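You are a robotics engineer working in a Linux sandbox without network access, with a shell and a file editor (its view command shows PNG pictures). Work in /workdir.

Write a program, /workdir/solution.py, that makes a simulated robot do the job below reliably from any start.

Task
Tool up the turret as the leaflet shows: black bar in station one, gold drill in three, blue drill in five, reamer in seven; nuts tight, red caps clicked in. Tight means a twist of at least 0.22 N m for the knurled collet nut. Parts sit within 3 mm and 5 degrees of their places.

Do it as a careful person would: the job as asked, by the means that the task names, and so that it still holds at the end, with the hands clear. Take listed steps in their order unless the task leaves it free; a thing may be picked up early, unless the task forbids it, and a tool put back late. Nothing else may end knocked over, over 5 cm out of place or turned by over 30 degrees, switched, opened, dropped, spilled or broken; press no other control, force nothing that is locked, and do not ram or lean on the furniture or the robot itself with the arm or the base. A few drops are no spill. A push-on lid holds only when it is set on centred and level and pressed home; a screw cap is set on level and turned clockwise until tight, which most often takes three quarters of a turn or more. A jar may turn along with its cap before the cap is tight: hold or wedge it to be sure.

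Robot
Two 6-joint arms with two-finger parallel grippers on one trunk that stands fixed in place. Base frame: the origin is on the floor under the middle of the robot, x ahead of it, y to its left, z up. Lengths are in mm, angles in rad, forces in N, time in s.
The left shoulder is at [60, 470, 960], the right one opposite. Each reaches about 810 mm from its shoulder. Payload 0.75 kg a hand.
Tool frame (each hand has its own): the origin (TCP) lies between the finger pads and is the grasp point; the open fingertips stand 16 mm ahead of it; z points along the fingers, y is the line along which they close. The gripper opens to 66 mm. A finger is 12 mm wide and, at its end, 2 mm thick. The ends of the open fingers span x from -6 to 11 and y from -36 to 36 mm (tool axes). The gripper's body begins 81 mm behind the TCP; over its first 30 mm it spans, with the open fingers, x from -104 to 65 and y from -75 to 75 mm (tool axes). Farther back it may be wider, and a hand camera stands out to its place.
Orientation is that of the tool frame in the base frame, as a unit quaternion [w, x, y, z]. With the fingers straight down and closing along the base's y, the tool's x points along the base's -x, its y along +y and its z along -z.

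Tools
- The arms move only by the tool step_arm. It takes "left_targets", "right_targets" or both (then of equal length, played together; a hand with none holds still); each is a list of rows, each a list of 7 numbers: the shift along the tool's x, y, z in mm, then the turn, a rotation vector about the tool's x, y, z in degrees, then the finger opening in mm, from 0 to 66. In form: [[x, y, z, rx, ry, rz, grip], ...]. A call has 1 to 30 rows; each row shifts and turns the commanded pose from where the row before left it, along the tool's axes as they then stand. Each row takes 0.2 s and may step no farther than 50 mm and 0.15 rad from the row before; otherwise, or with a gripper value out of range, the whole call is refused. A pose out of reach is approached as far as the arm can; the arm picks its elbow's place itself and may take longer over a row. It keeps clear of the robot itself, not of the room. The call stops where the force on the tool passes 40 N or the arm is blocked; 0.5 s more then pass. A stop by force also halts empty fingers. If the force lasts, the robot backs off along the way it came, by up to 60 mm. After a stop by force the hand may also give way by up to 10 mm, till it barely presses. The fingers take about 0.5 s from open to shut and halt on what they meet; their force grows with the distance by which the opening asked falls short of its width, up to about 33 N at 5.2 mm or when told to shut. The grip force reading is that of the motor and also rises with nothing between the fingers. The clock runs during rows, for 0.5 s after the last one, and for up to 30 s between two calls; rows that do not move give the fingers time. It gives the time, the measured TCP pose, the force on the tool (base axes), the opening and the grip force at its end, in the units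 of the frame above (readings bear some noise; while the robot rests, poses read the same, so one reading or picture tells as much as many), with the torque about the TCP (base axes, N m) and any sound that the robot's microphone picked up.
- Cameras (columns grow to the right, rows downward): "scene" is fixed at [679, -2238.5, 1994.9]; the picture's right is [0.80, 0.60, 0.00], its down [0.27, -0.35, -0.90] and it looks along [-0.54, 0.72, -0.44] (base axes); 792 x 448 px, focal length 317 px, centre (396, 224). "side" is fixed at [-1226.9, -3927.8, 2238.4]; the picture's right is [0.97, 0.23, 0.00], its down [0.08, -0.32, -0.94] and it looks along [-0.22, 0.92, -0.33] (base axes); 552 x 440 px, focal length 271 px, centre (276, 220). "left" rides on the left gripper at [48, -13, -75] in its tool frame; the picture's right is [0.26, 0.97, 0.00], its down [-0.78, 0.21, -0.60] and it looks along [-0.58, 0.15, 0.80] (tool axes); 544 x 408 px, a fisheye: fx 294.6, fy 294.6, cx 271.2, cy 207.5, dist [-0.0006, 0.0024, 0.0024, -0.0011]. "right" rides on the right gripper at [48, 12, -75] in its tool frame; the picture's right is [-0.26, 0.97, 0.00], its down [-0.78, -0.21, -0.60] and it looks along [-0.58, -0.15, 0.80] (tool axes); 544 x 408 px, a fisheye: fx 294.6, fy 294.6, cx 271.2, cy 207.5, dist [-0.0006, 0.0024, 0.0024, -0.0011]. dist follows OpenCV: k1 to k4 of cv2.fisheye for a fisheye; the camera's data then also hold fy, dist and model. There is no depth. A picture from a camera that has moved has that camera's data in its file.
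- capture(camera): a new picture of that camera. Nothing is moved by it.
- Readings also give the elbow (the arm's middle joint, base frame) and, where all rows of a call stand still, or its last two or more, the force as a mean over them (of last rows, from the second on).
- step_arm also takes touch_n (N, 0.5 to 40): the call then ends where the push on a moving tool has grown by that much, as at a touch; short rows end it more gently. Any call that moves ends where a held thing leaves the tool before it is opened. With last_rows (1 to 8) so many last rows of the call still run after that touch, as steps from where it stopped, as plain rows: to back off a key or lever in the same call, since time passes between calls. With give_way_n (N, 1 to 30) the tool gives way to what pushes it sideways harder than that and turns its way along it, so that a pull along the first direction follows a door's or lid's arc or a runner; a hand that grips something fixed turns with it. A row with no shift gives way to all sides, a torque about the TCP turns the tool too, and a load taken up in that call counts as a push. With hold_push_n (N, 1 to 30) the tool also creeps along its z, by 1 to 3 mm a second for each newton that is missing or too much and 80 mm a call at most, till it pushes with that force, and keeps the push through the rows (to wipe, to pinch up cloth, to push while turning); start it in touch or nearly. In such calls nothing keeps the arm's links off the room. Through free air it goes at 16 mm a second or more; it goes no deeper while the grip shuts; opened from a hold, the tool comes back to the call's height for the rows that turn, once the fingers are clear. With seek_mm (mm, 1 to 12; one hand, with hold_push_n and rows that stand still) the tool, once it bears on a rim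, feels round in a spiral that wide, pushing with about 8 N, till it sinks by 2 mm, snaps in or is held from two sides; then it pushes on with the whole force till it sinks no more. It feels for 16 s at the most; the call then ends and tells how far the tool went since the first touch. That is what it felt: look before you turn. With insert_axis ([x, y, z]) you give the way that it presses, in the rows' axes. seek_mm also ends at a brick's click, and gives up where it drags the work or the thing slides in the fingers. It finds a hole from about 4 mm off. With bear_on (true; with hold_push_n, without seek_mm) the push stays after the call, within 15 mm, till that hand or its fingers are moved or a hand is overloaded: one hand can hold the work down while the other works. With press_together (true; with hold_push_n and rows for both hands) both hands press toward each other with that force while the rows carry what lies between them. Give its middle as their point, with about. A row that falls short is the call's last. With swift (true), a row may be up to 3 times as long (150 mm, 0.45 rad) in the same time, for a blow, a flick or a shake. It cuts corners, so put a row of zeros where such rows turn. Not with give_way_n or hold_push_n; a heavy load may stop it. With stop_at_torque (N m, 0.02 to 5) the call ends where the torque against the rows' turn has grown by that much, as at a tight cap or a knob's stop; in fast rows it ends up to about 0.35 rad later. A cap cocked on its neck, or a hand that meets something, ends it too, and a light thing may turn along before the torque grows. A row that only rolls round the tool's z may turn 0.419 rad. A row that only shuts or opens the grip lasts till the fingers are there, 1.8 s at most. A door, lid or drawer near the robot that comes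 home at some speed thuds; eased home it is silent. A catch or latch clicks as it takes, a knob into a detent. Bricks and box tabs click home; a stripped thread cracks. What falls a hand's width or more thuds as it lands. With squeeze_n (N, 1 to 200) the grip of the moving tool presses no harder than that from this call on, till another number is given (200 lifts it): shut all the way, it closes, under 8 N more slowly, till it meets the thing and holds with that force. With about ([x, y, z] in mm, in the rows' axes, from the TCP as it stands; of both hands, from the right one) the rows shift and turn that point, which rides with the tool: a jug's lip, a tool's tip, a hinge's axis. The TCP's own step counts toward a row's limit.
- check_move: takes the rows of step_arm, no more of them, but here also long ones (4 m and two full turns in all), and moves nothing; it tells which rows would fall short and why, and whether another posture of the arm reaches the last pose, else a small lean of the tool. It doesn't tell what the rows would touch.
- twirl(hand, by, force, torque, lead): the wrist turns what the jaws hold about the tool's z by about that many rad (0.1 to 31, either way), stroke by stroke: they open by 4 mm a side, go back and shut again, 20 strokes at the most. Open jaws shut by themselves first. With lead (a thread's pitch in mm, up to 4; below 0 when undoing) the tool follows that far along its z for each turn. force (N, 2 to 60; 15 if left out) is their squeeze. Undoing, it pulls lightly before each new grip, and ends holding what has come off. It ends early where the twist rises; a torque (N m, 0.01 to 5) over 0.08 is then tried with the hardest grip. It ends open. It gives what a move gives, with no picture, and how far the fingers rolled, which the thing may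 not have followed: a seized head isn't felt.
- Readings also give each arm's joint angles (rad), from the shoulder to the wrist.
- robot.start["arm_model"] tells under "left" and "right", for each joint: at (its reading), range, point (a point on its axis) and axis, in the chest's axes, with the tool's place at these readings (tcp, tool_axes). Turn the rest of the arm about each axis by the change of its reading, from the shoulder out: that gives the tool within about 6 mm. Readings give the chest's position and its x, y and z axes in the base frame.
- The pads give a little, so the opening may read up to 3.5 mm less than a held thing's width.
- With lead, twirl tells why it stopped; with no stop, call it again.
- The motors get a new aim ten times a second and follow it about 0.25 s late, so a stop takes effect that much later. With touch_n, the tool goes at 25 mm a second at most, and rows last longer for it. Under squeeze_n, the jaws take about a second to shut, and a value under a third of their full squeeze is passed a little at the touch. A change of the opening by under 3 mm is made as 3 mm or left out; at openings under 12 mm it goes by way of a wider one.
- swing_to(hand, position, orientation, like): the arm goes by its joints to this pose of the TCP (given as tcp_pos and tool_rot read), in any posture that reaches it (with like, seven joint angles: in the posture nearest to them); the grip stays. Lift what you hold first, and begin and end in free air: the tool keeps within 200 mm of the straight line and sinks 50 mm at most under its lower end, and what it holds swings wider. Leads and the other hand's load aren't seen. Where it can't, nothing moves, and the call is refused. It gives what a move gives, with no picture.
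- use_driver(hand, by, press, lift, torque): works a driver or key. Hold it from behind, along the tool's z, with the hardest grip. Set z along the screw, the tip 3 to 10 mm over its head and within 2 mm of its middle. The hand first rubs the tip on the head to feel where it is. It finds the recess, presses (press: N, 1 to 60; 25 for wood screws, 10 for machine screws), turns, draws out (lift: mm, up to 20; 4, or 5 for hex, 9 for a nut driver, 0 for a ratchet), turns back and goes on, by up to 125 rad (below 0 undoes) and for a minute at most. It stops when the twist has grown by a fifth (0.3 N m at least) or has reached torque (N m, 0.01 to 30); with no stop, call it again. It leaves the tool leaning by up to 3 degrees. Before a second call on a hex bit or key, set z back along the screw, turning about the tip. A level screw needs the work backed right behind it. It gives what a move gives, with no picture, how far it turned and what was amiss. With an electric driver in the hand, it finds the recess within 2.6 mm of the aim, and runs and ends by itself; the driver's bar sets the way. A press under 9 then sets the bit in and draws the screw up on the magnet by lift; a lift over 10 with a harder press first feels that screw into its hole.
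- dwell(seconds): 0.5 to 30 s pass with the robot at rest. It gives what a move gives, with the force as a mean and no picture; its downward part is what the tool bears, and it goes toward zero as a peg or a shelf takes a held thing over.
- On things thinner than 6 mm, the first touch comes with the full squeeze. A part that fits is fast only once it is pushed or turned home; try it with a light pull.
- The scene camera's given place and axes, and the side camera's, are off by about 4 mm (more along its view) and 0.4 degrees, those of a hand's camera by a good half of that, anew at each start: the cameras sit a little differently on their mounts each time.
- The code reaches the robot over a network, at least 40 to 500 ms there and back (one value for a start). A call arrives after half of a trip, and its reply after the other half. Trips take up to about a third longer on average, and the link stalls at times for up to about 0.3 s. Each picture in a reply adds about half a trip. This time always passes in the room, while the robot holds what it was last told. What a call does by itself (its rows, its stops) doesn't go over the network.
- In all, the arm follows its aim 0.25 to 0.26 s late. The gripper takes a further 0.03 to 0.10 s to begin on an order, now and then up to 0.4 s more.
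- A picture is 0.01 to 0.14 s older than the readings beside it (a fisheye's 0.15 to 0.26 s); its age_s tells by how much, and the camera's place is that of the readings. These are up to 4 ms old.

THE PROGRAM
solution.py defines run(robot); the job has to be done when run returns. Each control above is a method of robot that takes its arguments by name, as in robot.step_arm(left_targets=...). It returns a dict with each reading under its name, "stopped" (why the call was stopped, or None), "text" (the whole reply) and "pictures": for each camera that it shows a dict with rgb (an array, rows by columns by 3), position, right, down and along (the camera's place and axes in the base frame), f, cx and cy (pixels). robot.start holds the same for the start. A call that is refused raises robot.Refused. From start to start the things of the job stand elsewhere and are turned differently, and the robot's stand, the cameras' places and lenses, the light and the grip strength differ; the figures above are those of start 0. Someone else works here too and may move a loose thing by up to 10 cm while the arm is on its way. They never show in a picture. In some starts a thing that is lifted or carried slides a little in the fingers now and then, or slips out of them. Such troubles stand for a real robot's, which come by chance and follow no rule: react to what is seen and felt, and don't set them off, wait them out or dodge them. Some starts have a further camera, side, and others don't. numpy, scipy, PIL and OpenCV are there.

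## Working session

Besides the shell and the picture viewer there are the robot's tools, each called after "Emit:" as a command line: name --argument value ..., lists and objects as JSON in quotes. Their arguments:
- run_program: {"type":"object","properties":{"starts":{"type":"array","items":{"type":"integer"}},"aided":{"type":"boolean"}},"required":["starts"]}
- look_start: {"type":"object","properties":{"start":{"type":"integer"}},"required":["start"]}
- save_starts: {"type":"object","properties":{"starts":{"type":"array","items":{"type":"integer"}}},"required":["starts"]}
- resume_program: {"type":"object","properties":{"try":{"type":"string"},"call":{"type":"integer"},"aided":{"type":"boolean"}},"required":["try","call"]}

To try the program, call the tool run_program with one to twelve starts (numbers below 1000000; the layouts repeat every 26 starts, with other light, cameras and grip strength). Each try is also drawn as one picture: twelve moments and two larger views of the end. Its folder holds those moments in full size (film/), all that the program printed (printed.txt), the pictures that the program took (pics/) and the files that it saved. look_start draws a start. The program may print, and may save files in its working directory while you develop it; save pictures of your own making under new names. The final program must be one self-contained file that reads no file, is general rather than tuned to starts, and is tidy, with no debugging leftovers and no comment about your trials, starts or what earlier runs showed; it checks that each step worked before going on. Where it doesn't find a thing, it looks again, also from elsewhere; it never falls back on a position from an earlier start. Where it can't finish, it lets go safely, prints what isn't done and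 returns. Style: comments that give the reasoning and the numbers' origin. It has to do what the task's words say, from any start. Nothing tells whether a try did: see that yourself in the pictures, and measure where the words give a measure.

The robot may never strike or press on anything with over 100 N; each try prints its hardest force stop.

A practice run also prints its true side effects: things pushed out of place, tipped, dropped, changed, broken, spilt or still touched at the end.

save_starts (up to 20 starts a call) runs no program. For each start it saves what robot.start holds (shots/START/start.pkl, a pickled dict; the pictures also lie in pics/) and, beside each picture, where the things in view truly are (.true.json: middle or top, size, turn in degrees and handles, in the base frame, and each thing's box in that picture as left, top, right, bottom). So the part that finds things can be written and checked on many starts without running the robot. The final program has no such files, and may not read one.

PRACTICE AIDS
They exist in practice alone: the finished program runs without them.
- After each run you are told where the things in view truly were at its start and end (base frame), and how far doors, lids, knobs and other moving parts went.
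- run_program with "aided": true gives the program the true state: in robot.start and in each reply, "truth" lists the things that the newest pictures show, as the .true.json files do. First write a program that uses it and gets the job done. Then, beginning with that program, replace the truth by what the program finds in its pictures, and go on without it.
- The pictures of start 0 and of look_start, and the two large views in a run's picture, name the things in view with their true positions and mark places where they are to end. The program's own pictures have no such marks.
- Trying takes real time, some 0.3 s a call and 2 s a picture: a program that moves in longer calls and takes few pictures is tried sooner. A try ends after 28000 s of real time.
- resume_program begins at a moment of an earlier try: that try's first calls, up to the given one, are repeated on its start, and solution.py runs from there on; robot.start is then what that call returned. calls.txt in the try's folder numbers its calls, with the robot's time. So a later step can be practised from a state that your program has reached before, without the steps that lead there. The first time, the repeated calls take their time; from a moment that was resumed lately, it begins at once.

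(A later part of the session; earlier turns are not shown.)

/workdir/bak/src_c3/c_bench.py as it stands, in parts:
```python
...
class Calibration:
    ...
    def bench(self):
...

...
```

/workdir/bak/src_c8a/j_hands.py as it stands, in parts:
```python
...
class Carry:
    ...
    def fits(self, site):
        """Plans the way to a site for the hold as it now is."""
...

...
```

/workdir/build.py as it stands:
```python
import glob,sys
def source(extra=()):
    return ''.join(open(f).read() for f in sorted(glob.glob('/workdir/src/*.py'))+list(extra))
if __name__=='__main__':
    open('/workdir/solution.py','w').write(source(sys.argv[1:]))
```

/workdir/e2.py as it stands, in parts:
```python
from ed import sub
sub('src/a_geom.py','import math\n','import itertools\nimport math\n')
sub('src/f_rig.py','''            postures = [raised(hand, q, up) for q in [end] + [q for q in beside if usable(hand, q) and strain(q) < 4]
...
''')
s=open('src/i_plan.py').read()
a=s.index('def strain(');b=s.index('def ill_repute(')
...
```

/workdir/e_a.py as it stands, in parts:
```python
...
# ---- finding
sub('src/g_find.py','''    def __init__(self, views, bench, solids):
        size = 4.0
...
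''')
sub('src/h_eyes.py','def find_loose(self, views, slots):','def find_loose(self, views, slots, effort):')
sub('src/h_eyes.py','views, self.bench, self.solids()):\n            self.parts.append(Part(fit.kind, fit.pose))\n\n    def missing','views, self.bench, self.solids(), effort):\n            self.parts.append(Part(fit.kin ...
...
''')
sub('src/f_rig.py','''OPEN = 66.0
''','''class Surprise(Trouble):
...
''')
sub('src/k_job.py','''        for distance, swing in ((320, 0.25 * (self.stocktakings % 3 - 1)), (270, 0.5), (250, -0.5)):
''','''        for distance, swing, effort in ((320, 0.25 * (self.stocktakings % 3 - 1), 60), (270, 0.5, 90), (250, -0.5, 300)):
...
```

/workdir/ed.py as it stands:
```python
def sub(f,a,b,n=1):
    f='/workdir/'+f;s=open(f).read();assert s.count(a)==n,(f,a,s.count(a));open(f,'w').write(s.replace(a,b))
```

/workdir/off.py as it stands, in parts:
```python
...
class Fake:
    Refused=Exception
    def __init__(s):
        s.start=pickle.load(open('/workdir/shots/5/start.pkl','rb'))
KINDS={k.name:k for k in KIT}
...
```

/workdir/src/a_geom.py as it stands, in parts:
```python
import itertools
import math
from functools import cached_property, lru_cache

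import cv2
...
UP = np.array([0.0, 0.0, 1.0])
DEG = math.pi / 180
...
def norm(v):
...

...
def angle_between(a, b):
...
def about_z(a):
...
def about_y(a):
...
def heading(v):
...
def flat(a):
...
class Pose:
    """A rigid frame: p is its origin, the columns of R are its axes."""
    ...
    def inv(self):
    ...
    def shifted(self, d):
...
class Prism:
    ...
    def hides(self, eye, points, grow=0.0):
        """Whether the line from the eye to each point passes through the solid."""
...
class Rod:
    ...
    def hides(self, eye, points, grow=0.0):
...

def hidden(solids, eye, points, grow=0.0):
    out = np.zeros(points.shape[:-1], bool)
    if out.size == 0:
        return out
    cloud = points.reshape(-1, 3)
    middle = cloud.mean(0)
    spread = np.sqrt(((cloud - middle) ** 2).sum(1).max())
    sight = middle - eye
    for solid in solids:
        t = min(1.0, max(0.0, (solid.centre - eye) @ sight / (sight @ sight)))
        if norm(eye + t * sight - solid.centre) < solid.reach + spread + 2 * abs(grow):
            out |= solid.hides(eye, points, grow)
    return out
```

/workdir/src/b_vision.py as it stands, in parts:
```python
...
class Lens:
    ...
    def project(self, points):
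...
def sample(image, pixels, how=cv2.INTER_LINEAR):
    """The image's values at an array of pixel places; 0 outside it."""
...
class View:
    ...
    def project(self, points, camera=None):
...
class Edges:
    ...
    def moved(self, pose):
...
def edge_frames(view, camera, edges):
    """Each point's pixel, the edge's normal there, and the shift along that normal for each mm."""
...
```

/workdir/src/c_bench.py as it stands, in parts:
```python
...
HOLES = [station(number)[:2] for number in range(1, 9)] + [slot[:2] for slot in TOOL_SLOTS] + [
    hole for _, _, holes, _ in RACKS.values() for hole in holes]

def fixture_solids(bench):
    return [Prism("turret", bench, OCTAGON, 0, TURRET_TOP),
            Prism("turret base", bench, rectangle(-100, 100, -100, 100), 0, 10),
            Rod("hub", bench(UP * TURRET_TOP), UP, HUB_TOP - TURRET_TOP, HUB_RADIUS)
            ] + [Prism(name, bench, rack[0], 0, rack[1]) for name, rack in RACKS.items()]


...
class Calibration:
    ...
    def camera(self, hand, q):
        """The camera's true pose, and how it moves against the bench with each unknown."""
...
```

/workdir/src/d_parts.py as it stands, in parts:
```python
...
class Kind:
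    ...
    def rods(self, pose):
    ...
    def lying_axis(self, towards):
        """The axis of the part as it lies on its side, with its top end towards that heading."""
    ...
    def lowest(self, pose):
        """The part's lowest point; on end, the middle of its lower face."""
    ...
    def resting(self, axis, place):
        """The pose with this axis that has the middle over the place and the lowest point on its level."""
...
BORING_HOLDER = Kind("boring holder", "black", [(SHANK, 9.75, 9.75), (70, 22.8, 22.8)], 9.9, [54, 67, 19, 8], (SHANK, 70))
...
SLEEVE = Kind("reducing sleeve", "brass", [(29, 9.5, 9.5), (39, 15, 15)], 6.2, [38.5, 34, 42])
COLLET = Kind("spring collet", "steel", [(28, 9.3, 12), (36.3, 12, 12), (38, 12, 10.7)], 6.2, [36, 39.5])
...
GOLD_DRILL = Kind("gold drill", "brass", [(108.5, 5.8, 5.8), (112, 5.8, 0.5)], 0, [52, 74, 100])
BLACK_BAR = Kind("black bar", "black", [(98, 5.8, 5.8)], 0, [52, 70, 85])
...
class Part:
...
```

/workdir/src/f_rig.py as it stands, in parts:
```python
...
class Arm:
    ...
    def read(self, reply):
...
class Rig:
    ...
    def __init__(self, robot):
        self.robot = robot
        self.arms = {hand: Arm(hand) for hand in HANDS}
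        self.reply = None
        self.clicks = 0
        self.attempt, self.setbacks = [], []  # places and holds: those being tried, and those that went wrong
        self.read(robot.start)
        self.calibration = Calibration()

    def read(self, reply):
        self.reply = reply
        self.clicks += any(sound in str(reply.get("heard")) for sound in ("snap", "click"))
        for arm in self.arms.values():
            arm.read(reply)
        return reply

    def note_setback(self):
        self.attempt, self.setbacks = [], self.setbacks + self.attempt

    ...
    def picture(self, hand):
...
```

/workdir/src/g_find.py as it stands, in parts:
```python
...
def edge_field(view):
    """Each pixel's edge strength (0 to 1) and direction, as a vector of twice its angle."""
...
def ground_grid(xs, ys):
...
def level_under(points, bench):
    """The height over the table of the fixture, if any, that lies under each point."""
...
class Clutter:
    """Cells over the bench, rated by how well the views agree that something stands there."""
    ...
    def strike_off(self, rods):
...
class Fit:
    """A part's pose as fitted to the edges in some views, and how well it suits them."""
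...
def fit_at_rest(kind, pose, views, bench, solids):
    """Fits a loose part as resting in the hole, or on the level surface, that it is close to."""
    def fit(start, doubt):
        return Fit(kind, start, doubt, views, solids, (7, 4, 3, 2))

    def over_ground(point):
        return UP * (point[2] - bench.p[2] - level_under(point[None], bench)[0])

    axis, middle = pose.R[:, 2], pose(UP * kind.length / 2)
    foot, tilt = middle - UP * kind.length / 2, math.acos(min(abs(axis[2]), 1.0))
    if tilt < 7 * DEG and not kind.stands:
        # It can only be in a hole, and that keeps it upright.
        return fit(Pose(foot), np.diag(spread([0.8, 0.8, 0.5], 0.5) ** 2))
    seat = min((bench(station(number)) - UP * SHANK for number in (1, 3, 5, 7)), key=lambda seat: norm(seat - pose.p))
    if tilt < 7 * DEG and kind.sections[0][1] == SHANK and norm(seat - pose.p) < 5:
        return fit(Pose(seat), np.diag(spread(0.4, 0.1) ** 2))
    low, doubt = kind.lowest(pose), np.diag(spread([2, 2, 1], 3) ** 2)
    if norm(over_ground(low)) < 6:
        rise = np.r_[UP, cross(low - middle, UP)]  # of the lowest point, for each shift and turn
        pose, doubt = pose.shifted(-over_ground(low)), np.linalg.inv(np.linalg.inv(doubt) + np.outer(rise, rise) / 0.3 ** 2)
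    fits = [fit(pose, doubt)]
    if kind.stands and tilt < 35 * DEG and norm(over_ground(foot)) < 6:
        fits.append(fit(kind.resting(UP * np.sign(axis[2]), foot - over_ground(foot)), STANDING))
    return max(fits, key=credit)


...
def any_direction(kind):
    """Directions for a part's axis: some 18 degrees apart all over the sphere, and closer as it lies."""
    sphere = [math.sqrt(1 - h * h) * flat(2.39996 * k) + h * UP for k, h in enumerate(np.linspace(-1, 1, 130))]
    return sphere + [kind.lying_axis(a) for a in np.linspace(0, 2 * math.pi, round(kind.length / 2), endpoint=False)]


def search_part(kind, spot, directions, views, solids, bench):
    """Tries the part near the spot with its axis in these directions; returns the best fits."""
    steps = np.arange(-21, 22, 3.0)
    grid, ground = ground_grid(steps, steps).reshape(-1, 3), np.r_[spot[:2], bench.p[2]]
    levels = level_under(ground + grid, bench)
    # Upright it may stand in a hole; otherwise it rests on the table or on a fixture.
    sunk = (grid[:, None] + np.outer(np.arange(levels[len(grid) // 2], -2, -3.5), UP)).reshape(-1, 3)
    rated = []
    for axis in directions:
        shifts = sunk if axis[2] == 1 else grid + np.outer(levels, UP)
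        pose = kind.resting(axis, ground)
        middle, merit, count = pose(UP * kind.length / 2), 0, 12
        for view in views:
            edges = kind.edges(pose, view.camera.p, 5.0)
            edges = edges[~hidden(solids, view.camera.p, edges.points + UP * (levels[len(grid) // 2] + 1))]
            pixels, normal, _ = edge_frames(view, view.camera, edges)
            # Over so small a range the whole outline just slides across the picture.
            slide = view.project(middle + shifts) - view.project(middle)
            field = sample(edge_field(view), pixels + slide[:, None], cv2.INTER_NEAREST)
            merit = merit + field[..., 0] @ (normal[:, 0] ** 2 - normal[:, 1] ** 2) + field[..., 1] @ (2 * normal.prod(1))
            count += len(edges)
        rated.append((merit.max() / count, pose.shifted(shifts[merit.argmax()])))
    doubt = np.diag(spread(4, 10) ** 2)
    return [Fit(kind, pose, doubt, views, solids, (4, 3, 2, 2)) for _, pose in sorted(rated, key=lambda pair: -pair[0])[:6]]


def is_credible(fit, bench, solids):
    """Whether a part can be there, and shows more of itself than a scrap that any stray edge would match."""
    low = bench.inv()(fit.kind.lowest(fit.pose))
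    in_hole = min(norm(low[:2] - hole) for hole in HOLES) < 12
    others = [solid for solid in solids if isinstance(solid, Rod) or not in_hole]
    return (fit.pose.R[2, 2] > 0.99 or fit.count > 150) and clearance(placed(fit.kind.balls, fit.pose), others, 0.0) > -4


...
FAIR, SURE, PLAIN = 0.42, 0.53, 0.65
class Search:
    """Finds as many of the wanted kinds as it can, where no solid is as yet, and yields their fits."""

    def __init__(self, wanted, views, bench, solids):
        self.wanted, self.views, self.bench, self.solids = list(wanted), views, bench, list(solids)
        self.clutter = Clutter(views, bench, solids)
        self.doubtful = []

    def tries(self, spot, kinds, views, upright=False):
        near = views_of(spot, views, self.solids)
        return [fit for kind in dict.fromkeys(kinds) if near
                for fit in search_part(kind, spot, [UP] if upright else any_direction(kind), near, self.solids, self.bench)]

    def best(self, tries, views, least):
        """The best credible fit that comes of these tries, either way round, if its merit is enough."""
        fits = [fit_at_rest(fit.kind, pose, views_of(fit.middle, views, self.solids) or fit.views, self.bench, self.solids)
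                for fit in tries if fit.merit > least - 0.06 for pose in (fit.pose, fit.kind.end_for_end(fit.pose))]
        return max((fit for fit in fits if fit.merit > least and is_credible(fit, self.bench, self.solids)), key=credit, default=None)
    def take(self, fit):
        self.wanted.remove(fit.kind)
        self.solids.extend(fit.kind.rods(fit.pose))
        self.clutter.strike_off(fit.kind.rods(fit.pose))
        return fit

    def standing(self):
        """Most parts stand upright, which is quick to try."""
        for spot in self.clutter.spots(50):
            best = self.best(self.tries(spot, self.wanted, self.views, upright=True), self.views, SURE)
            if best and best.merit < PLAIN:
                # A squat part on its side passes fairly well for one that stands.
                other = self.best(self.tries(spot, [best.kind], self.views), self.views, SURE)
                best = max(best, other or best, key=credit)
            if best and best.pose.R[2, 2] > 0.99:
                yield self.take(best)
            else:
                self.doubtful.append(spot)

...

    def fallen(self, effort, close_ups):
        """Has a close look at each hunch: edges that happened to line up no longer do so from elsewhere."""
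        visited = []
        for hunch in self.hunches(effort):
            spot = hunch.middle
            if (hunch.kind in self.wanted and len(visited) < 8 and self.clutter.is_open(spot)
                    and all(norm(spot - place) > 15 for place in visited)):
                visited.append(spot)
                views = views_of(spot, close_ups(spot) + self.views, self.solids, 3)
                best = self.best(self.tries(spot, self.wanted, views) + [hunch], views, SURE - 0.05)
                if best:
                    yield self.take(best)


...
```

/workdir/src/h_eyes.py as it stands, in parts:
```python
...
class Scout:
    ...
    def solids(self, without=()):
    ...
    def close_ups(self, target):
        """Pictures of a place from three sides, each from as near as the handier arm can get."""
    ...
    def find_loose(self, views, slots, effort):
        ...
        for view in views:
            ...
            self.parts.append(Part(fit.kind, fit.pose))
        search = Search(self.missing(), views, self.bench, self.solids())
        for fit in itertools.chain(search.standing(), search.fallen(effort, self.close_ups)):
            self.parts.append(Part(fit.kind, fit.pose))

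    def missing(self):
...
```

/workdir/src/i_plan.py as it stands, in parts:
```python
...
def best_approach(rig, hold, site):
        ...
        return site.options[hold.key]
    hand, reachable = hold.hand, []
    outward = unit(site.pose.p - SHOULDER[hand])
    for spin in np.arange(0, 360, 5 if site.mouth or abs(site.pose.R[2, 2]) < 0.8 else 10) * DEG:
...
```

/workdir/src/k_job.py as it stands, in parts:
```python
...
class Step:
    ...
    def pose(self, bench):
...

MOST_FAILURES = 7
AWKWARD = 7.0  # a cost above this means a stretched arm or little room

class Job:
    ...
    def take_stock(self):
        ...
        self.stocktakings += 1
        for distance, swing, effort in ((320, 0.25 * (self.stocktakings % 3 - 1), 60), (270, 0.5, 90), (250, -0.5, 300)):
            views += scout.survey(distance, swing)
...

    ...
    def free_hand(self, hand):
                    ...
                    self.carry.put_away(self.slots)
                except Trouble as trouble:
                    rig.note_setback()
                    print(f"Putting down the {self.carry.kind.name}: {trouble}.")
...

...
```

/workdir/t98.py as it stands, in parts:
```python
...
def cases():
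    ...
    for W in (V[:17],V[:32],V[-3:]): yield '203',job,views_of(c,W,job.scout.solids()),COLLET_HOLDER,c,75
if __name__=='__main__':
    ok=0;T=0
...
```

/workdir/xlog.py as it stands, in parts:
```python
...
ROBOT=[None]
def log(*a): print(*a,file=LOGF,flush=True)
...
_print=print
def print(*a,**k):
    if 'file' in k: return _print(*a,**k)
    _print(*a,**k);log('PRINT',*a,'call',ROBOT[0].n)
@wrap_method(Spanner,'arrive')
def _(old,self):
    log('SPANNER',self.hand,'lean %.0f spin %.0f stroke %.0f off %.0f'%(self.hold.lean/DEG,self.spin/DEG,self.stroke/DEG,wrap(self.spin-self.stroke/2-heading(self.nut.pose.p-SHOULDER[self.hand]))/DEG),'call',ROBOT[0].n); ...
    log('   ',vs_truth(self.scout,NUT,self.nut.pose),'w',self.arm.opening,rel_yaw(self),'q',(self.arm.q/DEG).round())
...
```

```bash
cd /workdir && cp -r src bak/src_c15a && python3 - <<'EOF'
from ed import sub
sub('src/a_geom.py','''def hidden(solids, eye, points, grow=0.0):
    out = np.zeros(points.shape[:-1], bool)
    if out.size == 0:
        return out
    cloud = points.reshape(-1, 3)
    middle = cloud.mean(0)
    spread = np.sqrt(((cloud - middle) ** 2).sum(1).max())
    sight = middle - eye
    for solid in solids:
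        t = min(1.0, max(0.0, (solid.centre - eye) @ sight / (sight @ sight)))
        if norm(eye + t * sight - solid.centre) < solid.reach + spread + 2 * abs(grow):
            out |= solid.hides(eye, points, grow)
    return out
''','''def near_sight(solids, eye, point, within):
    """The solids that may come within so much of the line from the eye to the point."""
    sight = point - eye
    offsets = np.array([solid.centre for solid in solids]).reshape(-1, 3) - eye
    gaps = np.linalg.norm(offsets - np.outer(np.clip(offsets @ sight / (sight @ sight), 0, 1), sight), axis=1)
    return [solid for solid, gap in zip(solids, gaps) if gap < solid.reach + within]


def hidden(solids, eye, points, grow=0.0):
    out = np.zeros(points.shape[:-1], bool)
    if out.size == 0:
        return out
    cloud = points.reshape(-1, 3)
    middle = cloud.mean(0)
    for solid in near_sight(solids, eye, middle, np.sqrt(((cloud - middle) ** 2).sum(1).max()) + 2 * abs(grow)):
        out |= solid.hides(eye, points, grow)
    return out
''')
sub('src/g_find.py','''    """Directions for a part's axis: some 18 degrees apart all over the sphere, and closer as it lies."""
    sphere = [math.sqrt(1 - h * h) * flat(2.39996 * k) + h * UP for k, h in enumerate(np.linspace(-1, 1, 130))]
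    return sphere + [kind.lying_axis(a) for a in np.linspace(0, 2 * math.pi, round(kind.length / 2), endpoint=False)]
''','''    """Directions for a part's axis: 18 degrees apart all over the sphere, 9 near the level, and closest as it lies."""
    def spiral(top, count):
        return [math.sqrt(1 - h * h) * flat(2.39996 * k) + h * UP for k, h in enumerate(np.linspace(-top, top, count))]

    return ([axis for axis in spiral(1.0, 130) if abs(axis[2]) > 0.4] + spiral(0.4, 200)
            + [kind.lying_axis(a) for a in np.linspace(0, 2 * math.pi, round(kind.length / 2), endpoint=False)])


@lru_cache(maxsize=None)
def rough_edges(kind, slant):
    """A part's edges as they show from afar, so many degrees from its z axis towards its x axis."""
    return kind.edges(Pose(np.zeros(3)), UP * kind.length / 2 + 250 * about_y(slant * DEG)[:, 2], 5.0)
''')
sub('src/g_find.py','''            edges = kind.edges(pose, view.camera.p, 5.0)
''','''            sight = (view.camera.p - middle) @ pose.R
            edges = rough_edges(kind, 2 * round(angle_between(UP, sight) / DEG / 2)).moved(
                pose @ Pose(np.zeros(3), about_z(heading(sight))))
''')
sub('src/g_find.py','''    if norm(over_ground(low)) < 6:
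        rise''','''    if norm(over_ground(low)) < 6 and not over_hole(bench, low):
        rise''')
sub('src/g_find.py','''    low = bench.inv()(fit.kind.lowest(fit.pose))
    in_hole = min(norm(low[:2] - hole) for hole in HOLES) < 12
''','''    in_hole = over_hole(bench, fit.kind.lowest(fit.pose))
''')
sub('src/c_bench.py','''def fixture_solids(bench):
''','''def over_hole(bench, point):
    return np.linalg.norm(bench.inv()(point)[:2] - HOLES, axis=1).min() < 12


def fixture_solids(bench):
''')
EOF
ulimit -v 3000000; python3 t98.py > v/o_new.txt; diff v/o_old.txt v/o_new.txt | grep '!!\|^[<>] [0-9]* [0-9.]*$'; tail -n 4 v/o_new.txt
```

```text
> 061_start182 11 gold drill [ 158. -155.    6.] 90 4 ['0.45/3.4!!', '0.60/1.4']
< 061_start187 11 gold drill [   0. -154.    6.] 90 2 ['-!!', '-!!']
> 061_start187 11 gold drill [   0. -154.    6.] 90 2 ['-!!', '0.45/16.9!!']
< 061_start190 8 spring collet [  16. -200.   11.] 83 5 ['0.48/3.3!!', '0.45/2.6']
< 063_start200 9 spring collet [   5. -267.   11.] 84 5 ['0.50/10.9!!', '0.56/0.8']
> 063_start200 9 spring collet [   5. -267.   11.] 84 5 ['0.50/10.9!!', '0.56/1.1']
< 063_start205 13 spring collet [  14. -247.   11.] 83 5 ['0.53/12.1!!', '0.48/1.5']
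> 063_start205 13 spring collet [  14. -247.   11.] 83 5 ['0.45/4.7!!', '0.45/17.6!!']
< 61 79.12545037269592
> 60 71.60583806037903
203 collet holder [ -5. -80.  81.] 75 4 ['-!!', '-!!']
203 collet holder [ -5. -80.  81.] 75 5 ['-!!', '-!!']
203 collet holder [ -5. -80.  81.] 75 3 ['-!!', '-!!']
60 71.60583806037903
```

```bash
cd /workdir && cat > t99.py <<'EOF'
from t98 import *
def coarse(kind,spot,directions,views,solids,bench,field_of,dzs=(0,)):
    steps = np.arange(-21, 22, 3.0)
    grid, ground = ground_grid(steps, steps).reshape(-1, 3), np.r_[spot[:2], bench.p[2]]
    levels = level_under(ground + grid, bench);rated=[]
    shifts=np.vstack([grid + np.outer(levels+dz, UP) for dz in dzs])
    for axis in directions:
        pose = kind.resting(axis, ground)
        middle, merit, count = pose(UP * kind.length / 2), 0, 12
        for view in views:
            sight = (view.camera.p - middle) @ pose.R
            edges = rough_edges(kind, 2 * round(angle_between(UP, sight) / DEG / 2)).moved(pose @ Pose(np.zeros(3), about_z(heading(sight))))
            edges = edges[~hidden(solids, view.camera.p, edges.points + UP * (levels[len(grid) // 2] + 1))]
            pixels, normal, _ = edge_frames(view, view.camera, edges)
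            slide = view.project(middle + shifts) - view.project(middle)
            field = sample(field_of(view), pixels + slide[:, None], cv2.INTER_NEAREST)
            merit = merit + field[..., 0] @ (normal[:, 0] ** 2 - normal[:, 1] ** 2) + field[..., 1] @ (2 * normal.prod(1))
            count += len(edges)
        rated.append((merit.max() / count, pose.shifted(shifts[merit.argmax()])))
    return sorted(rated,key=lambda p:-p[0])
def coarse2(kind,spot,directions,views,solids,bench,field_of,dzs=(0,)):
    steps = np.arange(-21, 22, 3.0)
    grid, ground = ground_grid(steps, steps).reshape(-1, 3), np.r_[spot[:2], bench.p[2]]
    levels = level_under(ground + grid, bench);rated=[];L=levels[len(grid)//2]
    shifts=np.vstack([grid + np.outer(levels+dz-L, UP) for dz in dzs])
    for axis in directions:
        pose = kind.resting(axis, ground+UP*L)
        middle, merit, count = pose(UP * kind.length / 2), 0, 12
        for view in views:
            sight = (view.camera.p - middle) @ pose.R
            edges = rough_edges(kind, 2 * round(angle_between(UP, sight) / DEG / 2)).moved(pose @ Pose(np.zeros(3), about_z(heading(sight))))
            edges = edges[~hidden(solids, view.camera.p, edges.points + UP)]
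            pixels, normal, _ = edge_frames(view, view.camera, edges)
            slide = view.project(middle + shifts) - view.project(middle)
            field = sample(field_of(view), pixels + slide[:, None], cv2.INTER_NEAREST)
            merit = merit + field[..., 0] @ (normal[:, 0] ** 2 - normal[:, 1] ** 2) + field[..., 1] @ (2 * normal.prod(1))
            count += len(edges)
        rated.append((merit.max() / count, pose.shifted(shifts[merit.argmax()])))
    return sorted(rated,key=lambda p:-p[0])
if __name__=='__main__':
  for name,job,near,kind,c,tilt in cases():
    if not near or not(name=='203' or kind in(COLLET,SLEEVE,GOLD_DRILL)): continue
    sc=job.scout;B=sc.bench;solids=sc.solids();out=[]
    for fn in (coarse,coarse2):
        R=fn(kind,c+(7.3,-6.1,0),any_direction(kind),near,solids,B,edge_field)
        out.append(('%.2f'%R[0][0],[(i,'%.2f'%m,round(norm(p(UP*kind.length/2)-c))) for i,(m,p) in enumerate(R) if norm(p(UP*kind.length/2)-c)<6][:2]))
    print(name,kind.name,B.inv()(c).round(),out)
EOF
ulimit -v 3000000; python3 t99.py
```

```text
061_start182 11 gold drill [ 158. -155.    6.] [('0.45', [(5, '0.44', 3), (6, '0.44', 1)]), ('0.45', [(5, '0.44', 3), (6, '0.44', 1)])]
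061_start182 19 reducing sleeve [-60. -37.  82.] [('0.21', [(22, '0.17', 2), (25, '0.17', 5)]), ('0.22', [(10, '0.19', 2), (13, '0.19', 5)])]
061_start187 11 gold drill [   0. -154.    6.] [('0.39', [(0, '0.39', 2), (1, '0.39', 2)]), ('0.39', [(0, '0.39', 2), (1, '0.39', 2)])]
061_start190 8 spring collet [  16. -200.   11.] [('0.30', [(0, '0.30', 1), (1, '0.29', 2)]), ('0.30', [(0, '0.30', 1), (1, '0.29', 2)])]
061_start196 10 spring collet [-32.  59.  73.] [('0.25', [(0, '0.25', 1), (1, '0.25', 1)]), ('0.25', [(0, '0.25', 1), (1, '0.24', 1)])]
061_start196 26 reducing sleeve [ 49. -26.  75.] [('0.24', [(0, '0.24', 5), (1, '0.22', 2)]), ('0.25', [(0, '0.25', 2), (1, '0.25', 4)])]
061_start198 17 gold drill [  -2. -208.   34.] [('0.46', [(15, '0.35', 2), (40, '0.28', 5)]), ('0.46', [(15, '0.35', 2), (40, '0.28', 5)])]
061_start198 27 reducing sleeve [  29. -148.   13.] [('0.25', [(4, '0.22', 4), (5, '0.22', 2)]), ('0.25', [(4, '0.22', 4), (5, '0.22', 2)])]
063_start200 9 spring collet [   5. -267.   11.] [('0.23', [(1, '0.23', 4), (4, '0.21', 4)]), ('0.23', [(1, '0.23', 4), (4, '0.21', 4)])]
063_start202 11 spring collet [-190.   66.   11.] [('0.27', [(0, '0.27', 2), (1, '0.26', 1)]), ('0.27', [(0, '0.27', 2), (1, '0.26', 1)])]
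063_start205 9 spring collet [ 156. -316.   11.] [('0.31', [(0, '0.31', 1), (1, '0.30', 2)]), ('0.31', [(0, '0.31', 1), (1, '0.30', 2)])]
063_start205 10 spring collet [ 149. -152.   11.] [('0.27', [(0, '0.27', 1), (1, '0.27', 2)]), ('0.27', [(0, '0.27', 1), (1, '0.27', 2)])]
063_start205 13 spring collet [  14. -247.   11.] [('0.24', [(0, '0.24', 6), (1, '0.23', 5)]), ('0.24', [(0, '0.24', 6), (1, '0.23', 5)])]
left 13.5 0.7630869796393095
right 46.0 0.7754191705896536
203 collet holder [ -5. -80.  81.] [('0.14', [(9, '0.11', 5), (88, '0.08', 5)]), ('0.19', [(0, '0.19', 5), (1, '0.17', 5)])]
203 collet holder [ -5. -80.  81.] [('0.17', [(100, '0.08', 5), (231, '0.06', 6)]), ('0.19', [(0, '0.19', 5), (2, '0.15', 5)])]
203 collet holder [ -5. -80.  81.] [('0.16', [(37, '0.10', 5)]), ('0.23', [(0, '0.23', 4), (1, '0.15', 4)])]
```

```bash
cd /workdir && python3 - <<'EOF'
s=open('src/g_find.py').read()
a=s.index('def search_part(');b=s.index('def is_credible(')
s=s[:a]+'''def best_place(kind, axis, places, views, solids):
    """Of these places to rest on with this axis, how well the best suits the pictures' edges, and the pose there."""
    pose, shifts = kind.resting(axis, places.mean(0)), places - places.mean(0)
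    middle, merit, count = pose(UP * kind.length / 2), 0, 0
    for view in views:
        sight = (view.camera.p - middle) @ pose.R
        edges = rough_edges(kind, 2 * round(angle_between(UP, sight) / DEG / 2))
        count += len(edges)
        edges = edges.moved(pose @ Pose(np.zeros(3), about_z(heading(sight))))
        pixels, normal, _ = edge_frames(view, view.camera, edges[~hidden(solids, view.camera.p, edges.points + UP)])
        # Over so small a range the whole outline just slides across the picture.
        slide = view.project(middle + shifts) - view.project(middle)
        field = sample(edge_field(view), pixels + slide[:, None], cv2.INTER_NEAREST)
        merit = merit + field[..., 0] @ (normal[:, 0] ** 2 - normal[:, 1] ** 2) + field[..., 1] @ (2 * normal.prod(1))
    return merit.max() / count, pose.shifted(shifts[merit.argmax()])


def search_part(kind, spot, directions, views, solids, bench):
    """Tries the part near the spot with its axis in these directions; returns the best fits."""
    steps = np.arange(-21, 22, 3.0)
    cells = np.r_[spot[:2], bench.p[2]] + ground_grid(steps, steps).reshape(-1, 3)
    levels = level_under(cells, bench)
    # Upright it may stand in a hole; otherwise it rests on the table or on a fixture.
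    tops = [cells[levels == level] + UP * level for level in np.unique(levels)]
    sunk = [top - UP * depth for top in tops for depth in np.arange(0, top[0, 2] - bench.p[2] + 2, 3.5)]
    rated = [max((best_place(kind, axis, places, views, solids) for places in (sunk if axis[2] == 1 else tops)),
                 key=lambda pair: pair[0]) for axis in directions]
    doubt = np.diag(spread(4, 10) ** 2)
    return [Fit(kind, pose, doubt, views, solids, (4, 3, 2, 2)) for _, pose in sorted(rated, key=lambda pair: -pair[0])[:6]]


'''+s[b:]
open('src/g_find.py','w').write(s)
EOF
cat > t100.py <<'EOF'
import sys
sys.argv=sys.argv[:1]
src=open('t98.py').read().replace("if __name__=='__main__':","""G=Search.tries.__globals__
@lru_cache(maxsize=None)
def ad(kind):
    sphere = [math.sqrt(1 - h * h) * flat(2.39996 * k) + h * UP for k, h in enumerate(np.linspace(-1, 1, 130))]
    return sphere + [kind.lying_axis(a) for a in np.linspace(0, 2 * math.pi, round(kind.length / 2), endpoint=False)]
G['any_direction']=ad
if 1:""")
exec(src)
EOF
ulimit -v 3000000; (python3 t98.py > v/o_new.txt &  python3 t100.py > v/o_new2.txt; wait); grep '!!' v/o_new.txt; tail -n 4 v/o_new.txt; echo; grep '!!' v/o_new2.txt; tail -n 4 v/o_new2.txt
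```

```text
061_start182 11 gold drill [ 158. -155.    6.] 90 4 ['0.45/3.4!!', '0.60/1.4']
061_start187 11 gold drill [   0. -154.    6.] 90 2 ['-!!', '0.45/16.9!!']
061_start187 24 blue drill [  97. -141.    6.] 90 5 ['0.79/4.6!!', '0.79/4.6!!']
061_start190 8 spring collet [  16. -200.   11.] 83 5 ['0.49/1.4', '0.48/3.3!!']
061_start193 19 blue drill [ 29. -53.  70.] 87 2 ['0.66/0.9', '-!!']
061_start198 17 gold drill [  -2. -208.   34.] 97 5 ['-!!', '-!!']
063_start200 9 spring collet [   5. -267.   11.] 84 5 ['0.50/10.9!!', '0.49/9.0!!']
063_start205 13 spring collet [  14. -247.   11.] 83 5 ['0.44/2.3', '0.46/18.3!!']
063_start211 14 collet nut [-27. -47.  83.] 90 3 ['0.63/1.3', '-!!']
203 collet holder [ -5. -80.  81.] 75 4 ['0.64/0.7', '0.64/0.7']
203 collet holder [ -5. -80.  81.] 75 5 ['0.64/0.9', '0.63/1.0']
203 collet holder [ -5. -80.  81.] 75 3 ['0.61/0.6', '0.61/0.6']
67 95.54980278015137

061_start187 11 gold drill [   0. -154.    6.] 90 2 ['-!!', '-!!']
061_start187 24 blue drill [  97. -141.    6.] 90 5 ['0.79/4.6!!', '0.79/4.6!!']
061_start190 8 spring collet [  16. -200.   11.] 83 5 ['0.48/3.3!!', '0.45/2.6']
061_start193 19 blue drill [ 29. -53.  70.] 87 2 ['0.66/4.3!!', '-!!']
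061_start198 17 gold drill [  -2. -208.   34.] 97 5 ['-!!', '-!!']
063_start200 9 spring collet [   5. -267.   11.] 84 5 ['0.50/10.9!!', '0.50/1.8']
063_start205 13 spring collet [  14. -247.   11.] 83 5 ['0.45/8.4!!', '0.46/18.3!!']
063_start211 14 collet nut [-27. -47.  83.] 90 3 ['0.63/1.3', '0.57/3.4!!']
203 collet holder [ -5. -80.  81.] 75 4 ['0.51/4.0!!', '0.50/4.2!!']
203 collet holder [ -5. -80.  81.] 75 5 ['0.57/1.4', '0.46/5.7!!']
203 collet holder [ -5. -80.  81.] 75 3 ['-!!', '-!!']
203 collet holder [ -5. -80.  81.] 75 4 ['0.51/4.0!!', '0.50/4.2!!']
203 collet holder [ -5. -80.  81.] 75 5 ['0.57/1.4', '0.46/5.7!!']
203 collet holder [ -5. -80.  81.] 75 3 ['-!!', '-!!']
62 58.63204884529114
```

```bash
cd /workdir && cat > t101.py <<'EOF'
from t98 import *
from multiprocessing import Pool
def rated_for(kind,spot,views,solids,bench):
    steps = np.arange(-21, 22, 3.0)
    cells = np.r_[spot[:2], bench.p[2]] + ground_grid(steps, steps).reshape(-1, 3)
    levels = level_under(cells, bench)
    tops = [cells[levels == level] + UP * level for level in np.unique(levels)]
    return [p for _,p in sorted((max((best_place(kind, axis, places, views, solids) for places in tops),key=lambda pair: pair[0]) for axis in any_direction(kind)),key=lambda p:-p[0])]
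def nms(kind,P,n,d):
    out=[]
    for p in P:
        if all(max(norm(p.p-o.p),norm(p(UP*kind.length)-o(UP*kind.length)))>d for o in out): out.append(p)
        if len(out)==n: break
    return out
VAR=[(6,0,(4,3,2,2)),(6,0,(6,4,3,2,2)),(12,0,(4,3,2,2)),(8,6,(4,3,2,2)),(8,10,(4,3,2,2)),(12,8,(5,3,2,2))]
def work(par):
    res=np.zeros((len(VAR),2))
    for k,(name,job,near,kind,c,tilt) in enumerate(cases()):
        if not near or k%2!=par or kind in(BORING_HOLDER,BLACK_BAR): continue
        sc=job.scout;B=sc.bench;s=Search.__new__(Search);s.bench,s.solids=B,sc.solids()
        for off in ((7.3,-6.1,0),(-9.4,4.9,0),(2.2,10.4,0)):
            P=rated_for(kind,c+off,near,s.solids,B)
            for i,(n,d,reach) in enumerate(VAR):
                b=s.best([Fit(kind,p,np.diag(spread(4,10)**2),near,s.solids,reach) for p in nms(kind,P,n,d)],near,FAIR)
                res[i]+=(bool(b) and norm(b.middle-c)<3,1)
    return res
with Pool(2) as p: R=sum(p.map(work,[0,1]))
for v,r in zip(VAR,R): print(v,r)
EOF
ulimit -v 3000000; time python3 t101.py
```

```text
left 13.5 0.7630869796393095
right 46.0 0.7754191705896536
left 13.5 0.7630869796393095
right 46.0 0.7754191705896536
(6, 0, (4, 3, 2, 2)) [79. 96.]
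(6, 0, (6, 4, 3, 2, 2)) [79. 96.]
(12, 0, (4, 3, 2, 2)) [82. 96.]
(8, 6, (4, 3, 2, 2)) [81. 96.]
(8, 10, (4, 3, 2, 2)) [81. 96.]
(12, 8, (5, 3, 2, 2)) [81. 96.]
real	5m13.321s
user	8m47.920s
sys	0m2.056s
```

```bash
cd /workdir && python3 - <<'EOF'
from ed import sub
sub('src/g_find.py','key=lambda pair: -pair[0])[:6]]','key=lambda pair: -pair[0])[:10]]')
sub('src/a_geom.py','import math\n','import math\nimport time\n')
sub('src/f_rig.py','''        self.reply = None
        self.clicks = 0
''','''        self.reply = self.last_call = None
        self.clicks = 0
''')
sub('src/f_rig.py','''        self.reply = reply
''','''        self.reply, self.last_call = reply, time.process_time()
''')
sub('src/f_rig.py','''    def note_setback(self):
''','''    def keep_in_touch(self):
        """For long searches: the link to the robot is dropped if it stays silent for too long."""
        if time.process_time() - self.last_call > 45:
            self.read(self.robot.dwell(seconds=0.5))

    def note_setback(self):
''')
sub('src/i_plan.py','''    hand, reachable = hold.hand, []
''','''    rig.keep_in_touch()
    hand, reachable = hold.hand, []
''')
sub('src/g_find.py','''    """Finds as many of the wanted kinds as it can, where no solid is as yet, and yields their fits."""

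    def __init__(self, wanted, views, bench, solids):
        self.wanted, self.views, self.bench, self.solids = list(wanted), views, bench, list(solids)
        self.clutter = Clutter(views, bench, solids)
        self.doubtful = []

    def tries(self, spot, kinds, views, upright=False):
''','''    """Looks for the parts that are missing from a scout's list, where no solid is as yet, and adds them to it."""

    def __init__(self, scout, views):
        self.scout, self.views = scout, views
        self.wanted, self.bench, self.solids = scout.missing(), scout.bench, scout.solids()
        self.clutter = Clutter(views, self.bench, self.solids)
        self.doubtful = []

    def tries(self, spot, kinds, views, upright=False):
        self.scout.rig.keep_in_touch()
''')
sub('src/g_find.py','''        self.wanted.remove(fit.kind)
        self.solids.extend(fit.kind.rods(fit.pose))
        self.clutter.strike_off(fit.kind.rods(fit.pose))
        return fit
''','''        self.scout.parts.append(Part(fit.kind, fit.pose))
        self.wanted, self.solids = self.scout.missing(), self.scout.solids()
        self.clutter.strike_off(fit.kind.rods(fit.pose))
''')
sub('src/g_find.py','yield self.take(best)','self.take(best)',2)
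sub('src/g_find.py','def fallen(self, effort, close_ups):','def fallen(self, effort):')
sub('src/g_find.py','close_ups(spot) + self.views','self.scout.close_ups(spot) + self.views')
sub('src/h_eyes.py','''        search = Search(self.missing(), views, self.bench, self.solids())
        for fit in itertools.chain(search.standing(), search.fallen(effort, self.close_ups)):
            self.parts.append(Part(fit.kind, fit.pose))
''','''        search = Search(self, views)
        search.standing()
        search.fallen(effort)
''')
sub('src/k_job.py','(270, 0.5, 90), (250, -0.5, 300))','(270, 0.5, 90), (250, -0.5, 200))')
sub('src/k_job.py','''            except Trouble as trouble:
                print(f"At {step}''','''            except MISHAPS as trouble:
                print(f"At {step}''')
sub('src/k_job.py','''            except Trouble as trouble:
                print(f"Withdrawing''','''            except MISHAPS as trouble:
                print(f"Withdrawing''')
sub('src/k_job.py','''                except Trouble as trouble:
                    rig.note_setback()''','''                except MISHAPS as trouble:
                    rig.note_setback()''')
sub('src/k_job.py','''MOST_FAILURES = 7
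''','''# A computation that breaks down, as on a picture that shows nothing of use, is one more trouble.
MISHAPS = (Trouble, ArithmeticError, LookupError, ValueError, TypeError, AttributeError, cv2.error)
MOST_FAILURES = 7
''')
sub('xlog.py','''    _print(*a,**k);log('PRINT',*a,'call',ROBOT[0].n)
''','''    _print(*a,**k);log('PRINT',*a,'call',ROBOT[0].n)
    import sys,traceback
    if sys.exc_info()[0] and not isinstance(sys.exc_info()[1],Trouble): log('CRASH',traceback.format_exc())
''')
sub('off.py','''    def __init__(s):
''','''    def dwell(s,**k): return None
    def __init__(s):
''')
sub('off.py','''KINDS=''','''Rig.keep_in_touch=lambda s:None
KINDS=''')
s=open('t98.py').read().replace("s.bench,s.solids=B,sc.solids()","s.bench,s.solids,s.scout=B,sc.solids(),sc");open('t98.py','w').write(s)
EOF
ulimit -v 3000000; (python3 t83.py 063_start200 063_start202 063_start205 063_start211 058_start182 > v/o1.txt 2>&1 & python3 t83.py 063_start201 063_start204 063_start209 063_start214 061_start196 > v/o2.txt 2>&1; wait); cat v/o1.txt v/o2.txt | cut -c1-200; ls -d runs/058* | tr '\n' ' '
```

```text
063_start200 old 18 t13 mean 0.6 []
063_start200 new 18 t13 mean 0.6 []
    close [-166. -374.   14.]
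063_start202 old 18 t22 mean 0.6 []
063_start202 new 18 t22 mean 0.6 []
063_start205 old 18 t9 mean 0.6 []
063_start205 new 18 t9 mean 0.6 []
063_start211 old 18 t13 mean 0.8 []
063_start211 new 18 t13 mean 0.8 []
Traceback (most recent call last):
  File "/workdir/t83.py", line 6, in <module>
    job=job_from(f'runs/{run}/state_0.pkl');sc=job.scout;B=sc.bench
  File "/workdir/off.py", line 11, in job_from
    job=Job(Fake());set_state(job,pickle.load(open(path,'rb')))
                                              ~~~~^^^^^^^^^^^
FileNotFoundError: [Errno 2] No such file or directory: 'runs/058_start182/state_0.pkl'
    close [-109. -128.   14.]
063_start201 old 18 t19 mean 0.6 []
063_start201 new 18 t19 mean 0.6 []
    close [-26. 452.  35.]
063_start204 old 18 t21 mean 0.7 []
063_start204 new 18 t21 mean 0.7 []
    close [-124.  184.   23.]
063_start209 old 18 t101 mean 0.6 []
063_start209 new 18 t101 mean 0.5 []
    close [-28. 399.  22.]
063_start214 old 18 t106 mean 0.6 []
063_start214 new 18 t106 mean 0.6 []
061_start196 old 18 t8 mean 0.6 []
061_start196 new 18 t8 mean 0.6 []
runs/058_start156 runs/058_start157 runs/058_start158 runs/058_start159 runs/058_start161 runs/058_start165 runs/058_start166 runs/058_start175 runs/058_start176 runs/058_start178 runs/058_start180 runs/058_start181 
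```

```bash
cd /workdir && python3 build.py state.py xlog.py ex14.py && python3 -c "import ast;ast.parse(open('solution.py').read())" && cat ex14.py | head -20
```

```text
_run=run
def run(robot):
    global MOST_FAILURES
    MOST_FAILURES=4
    try: _run(Spy(robot))
    finally: save_views()
```

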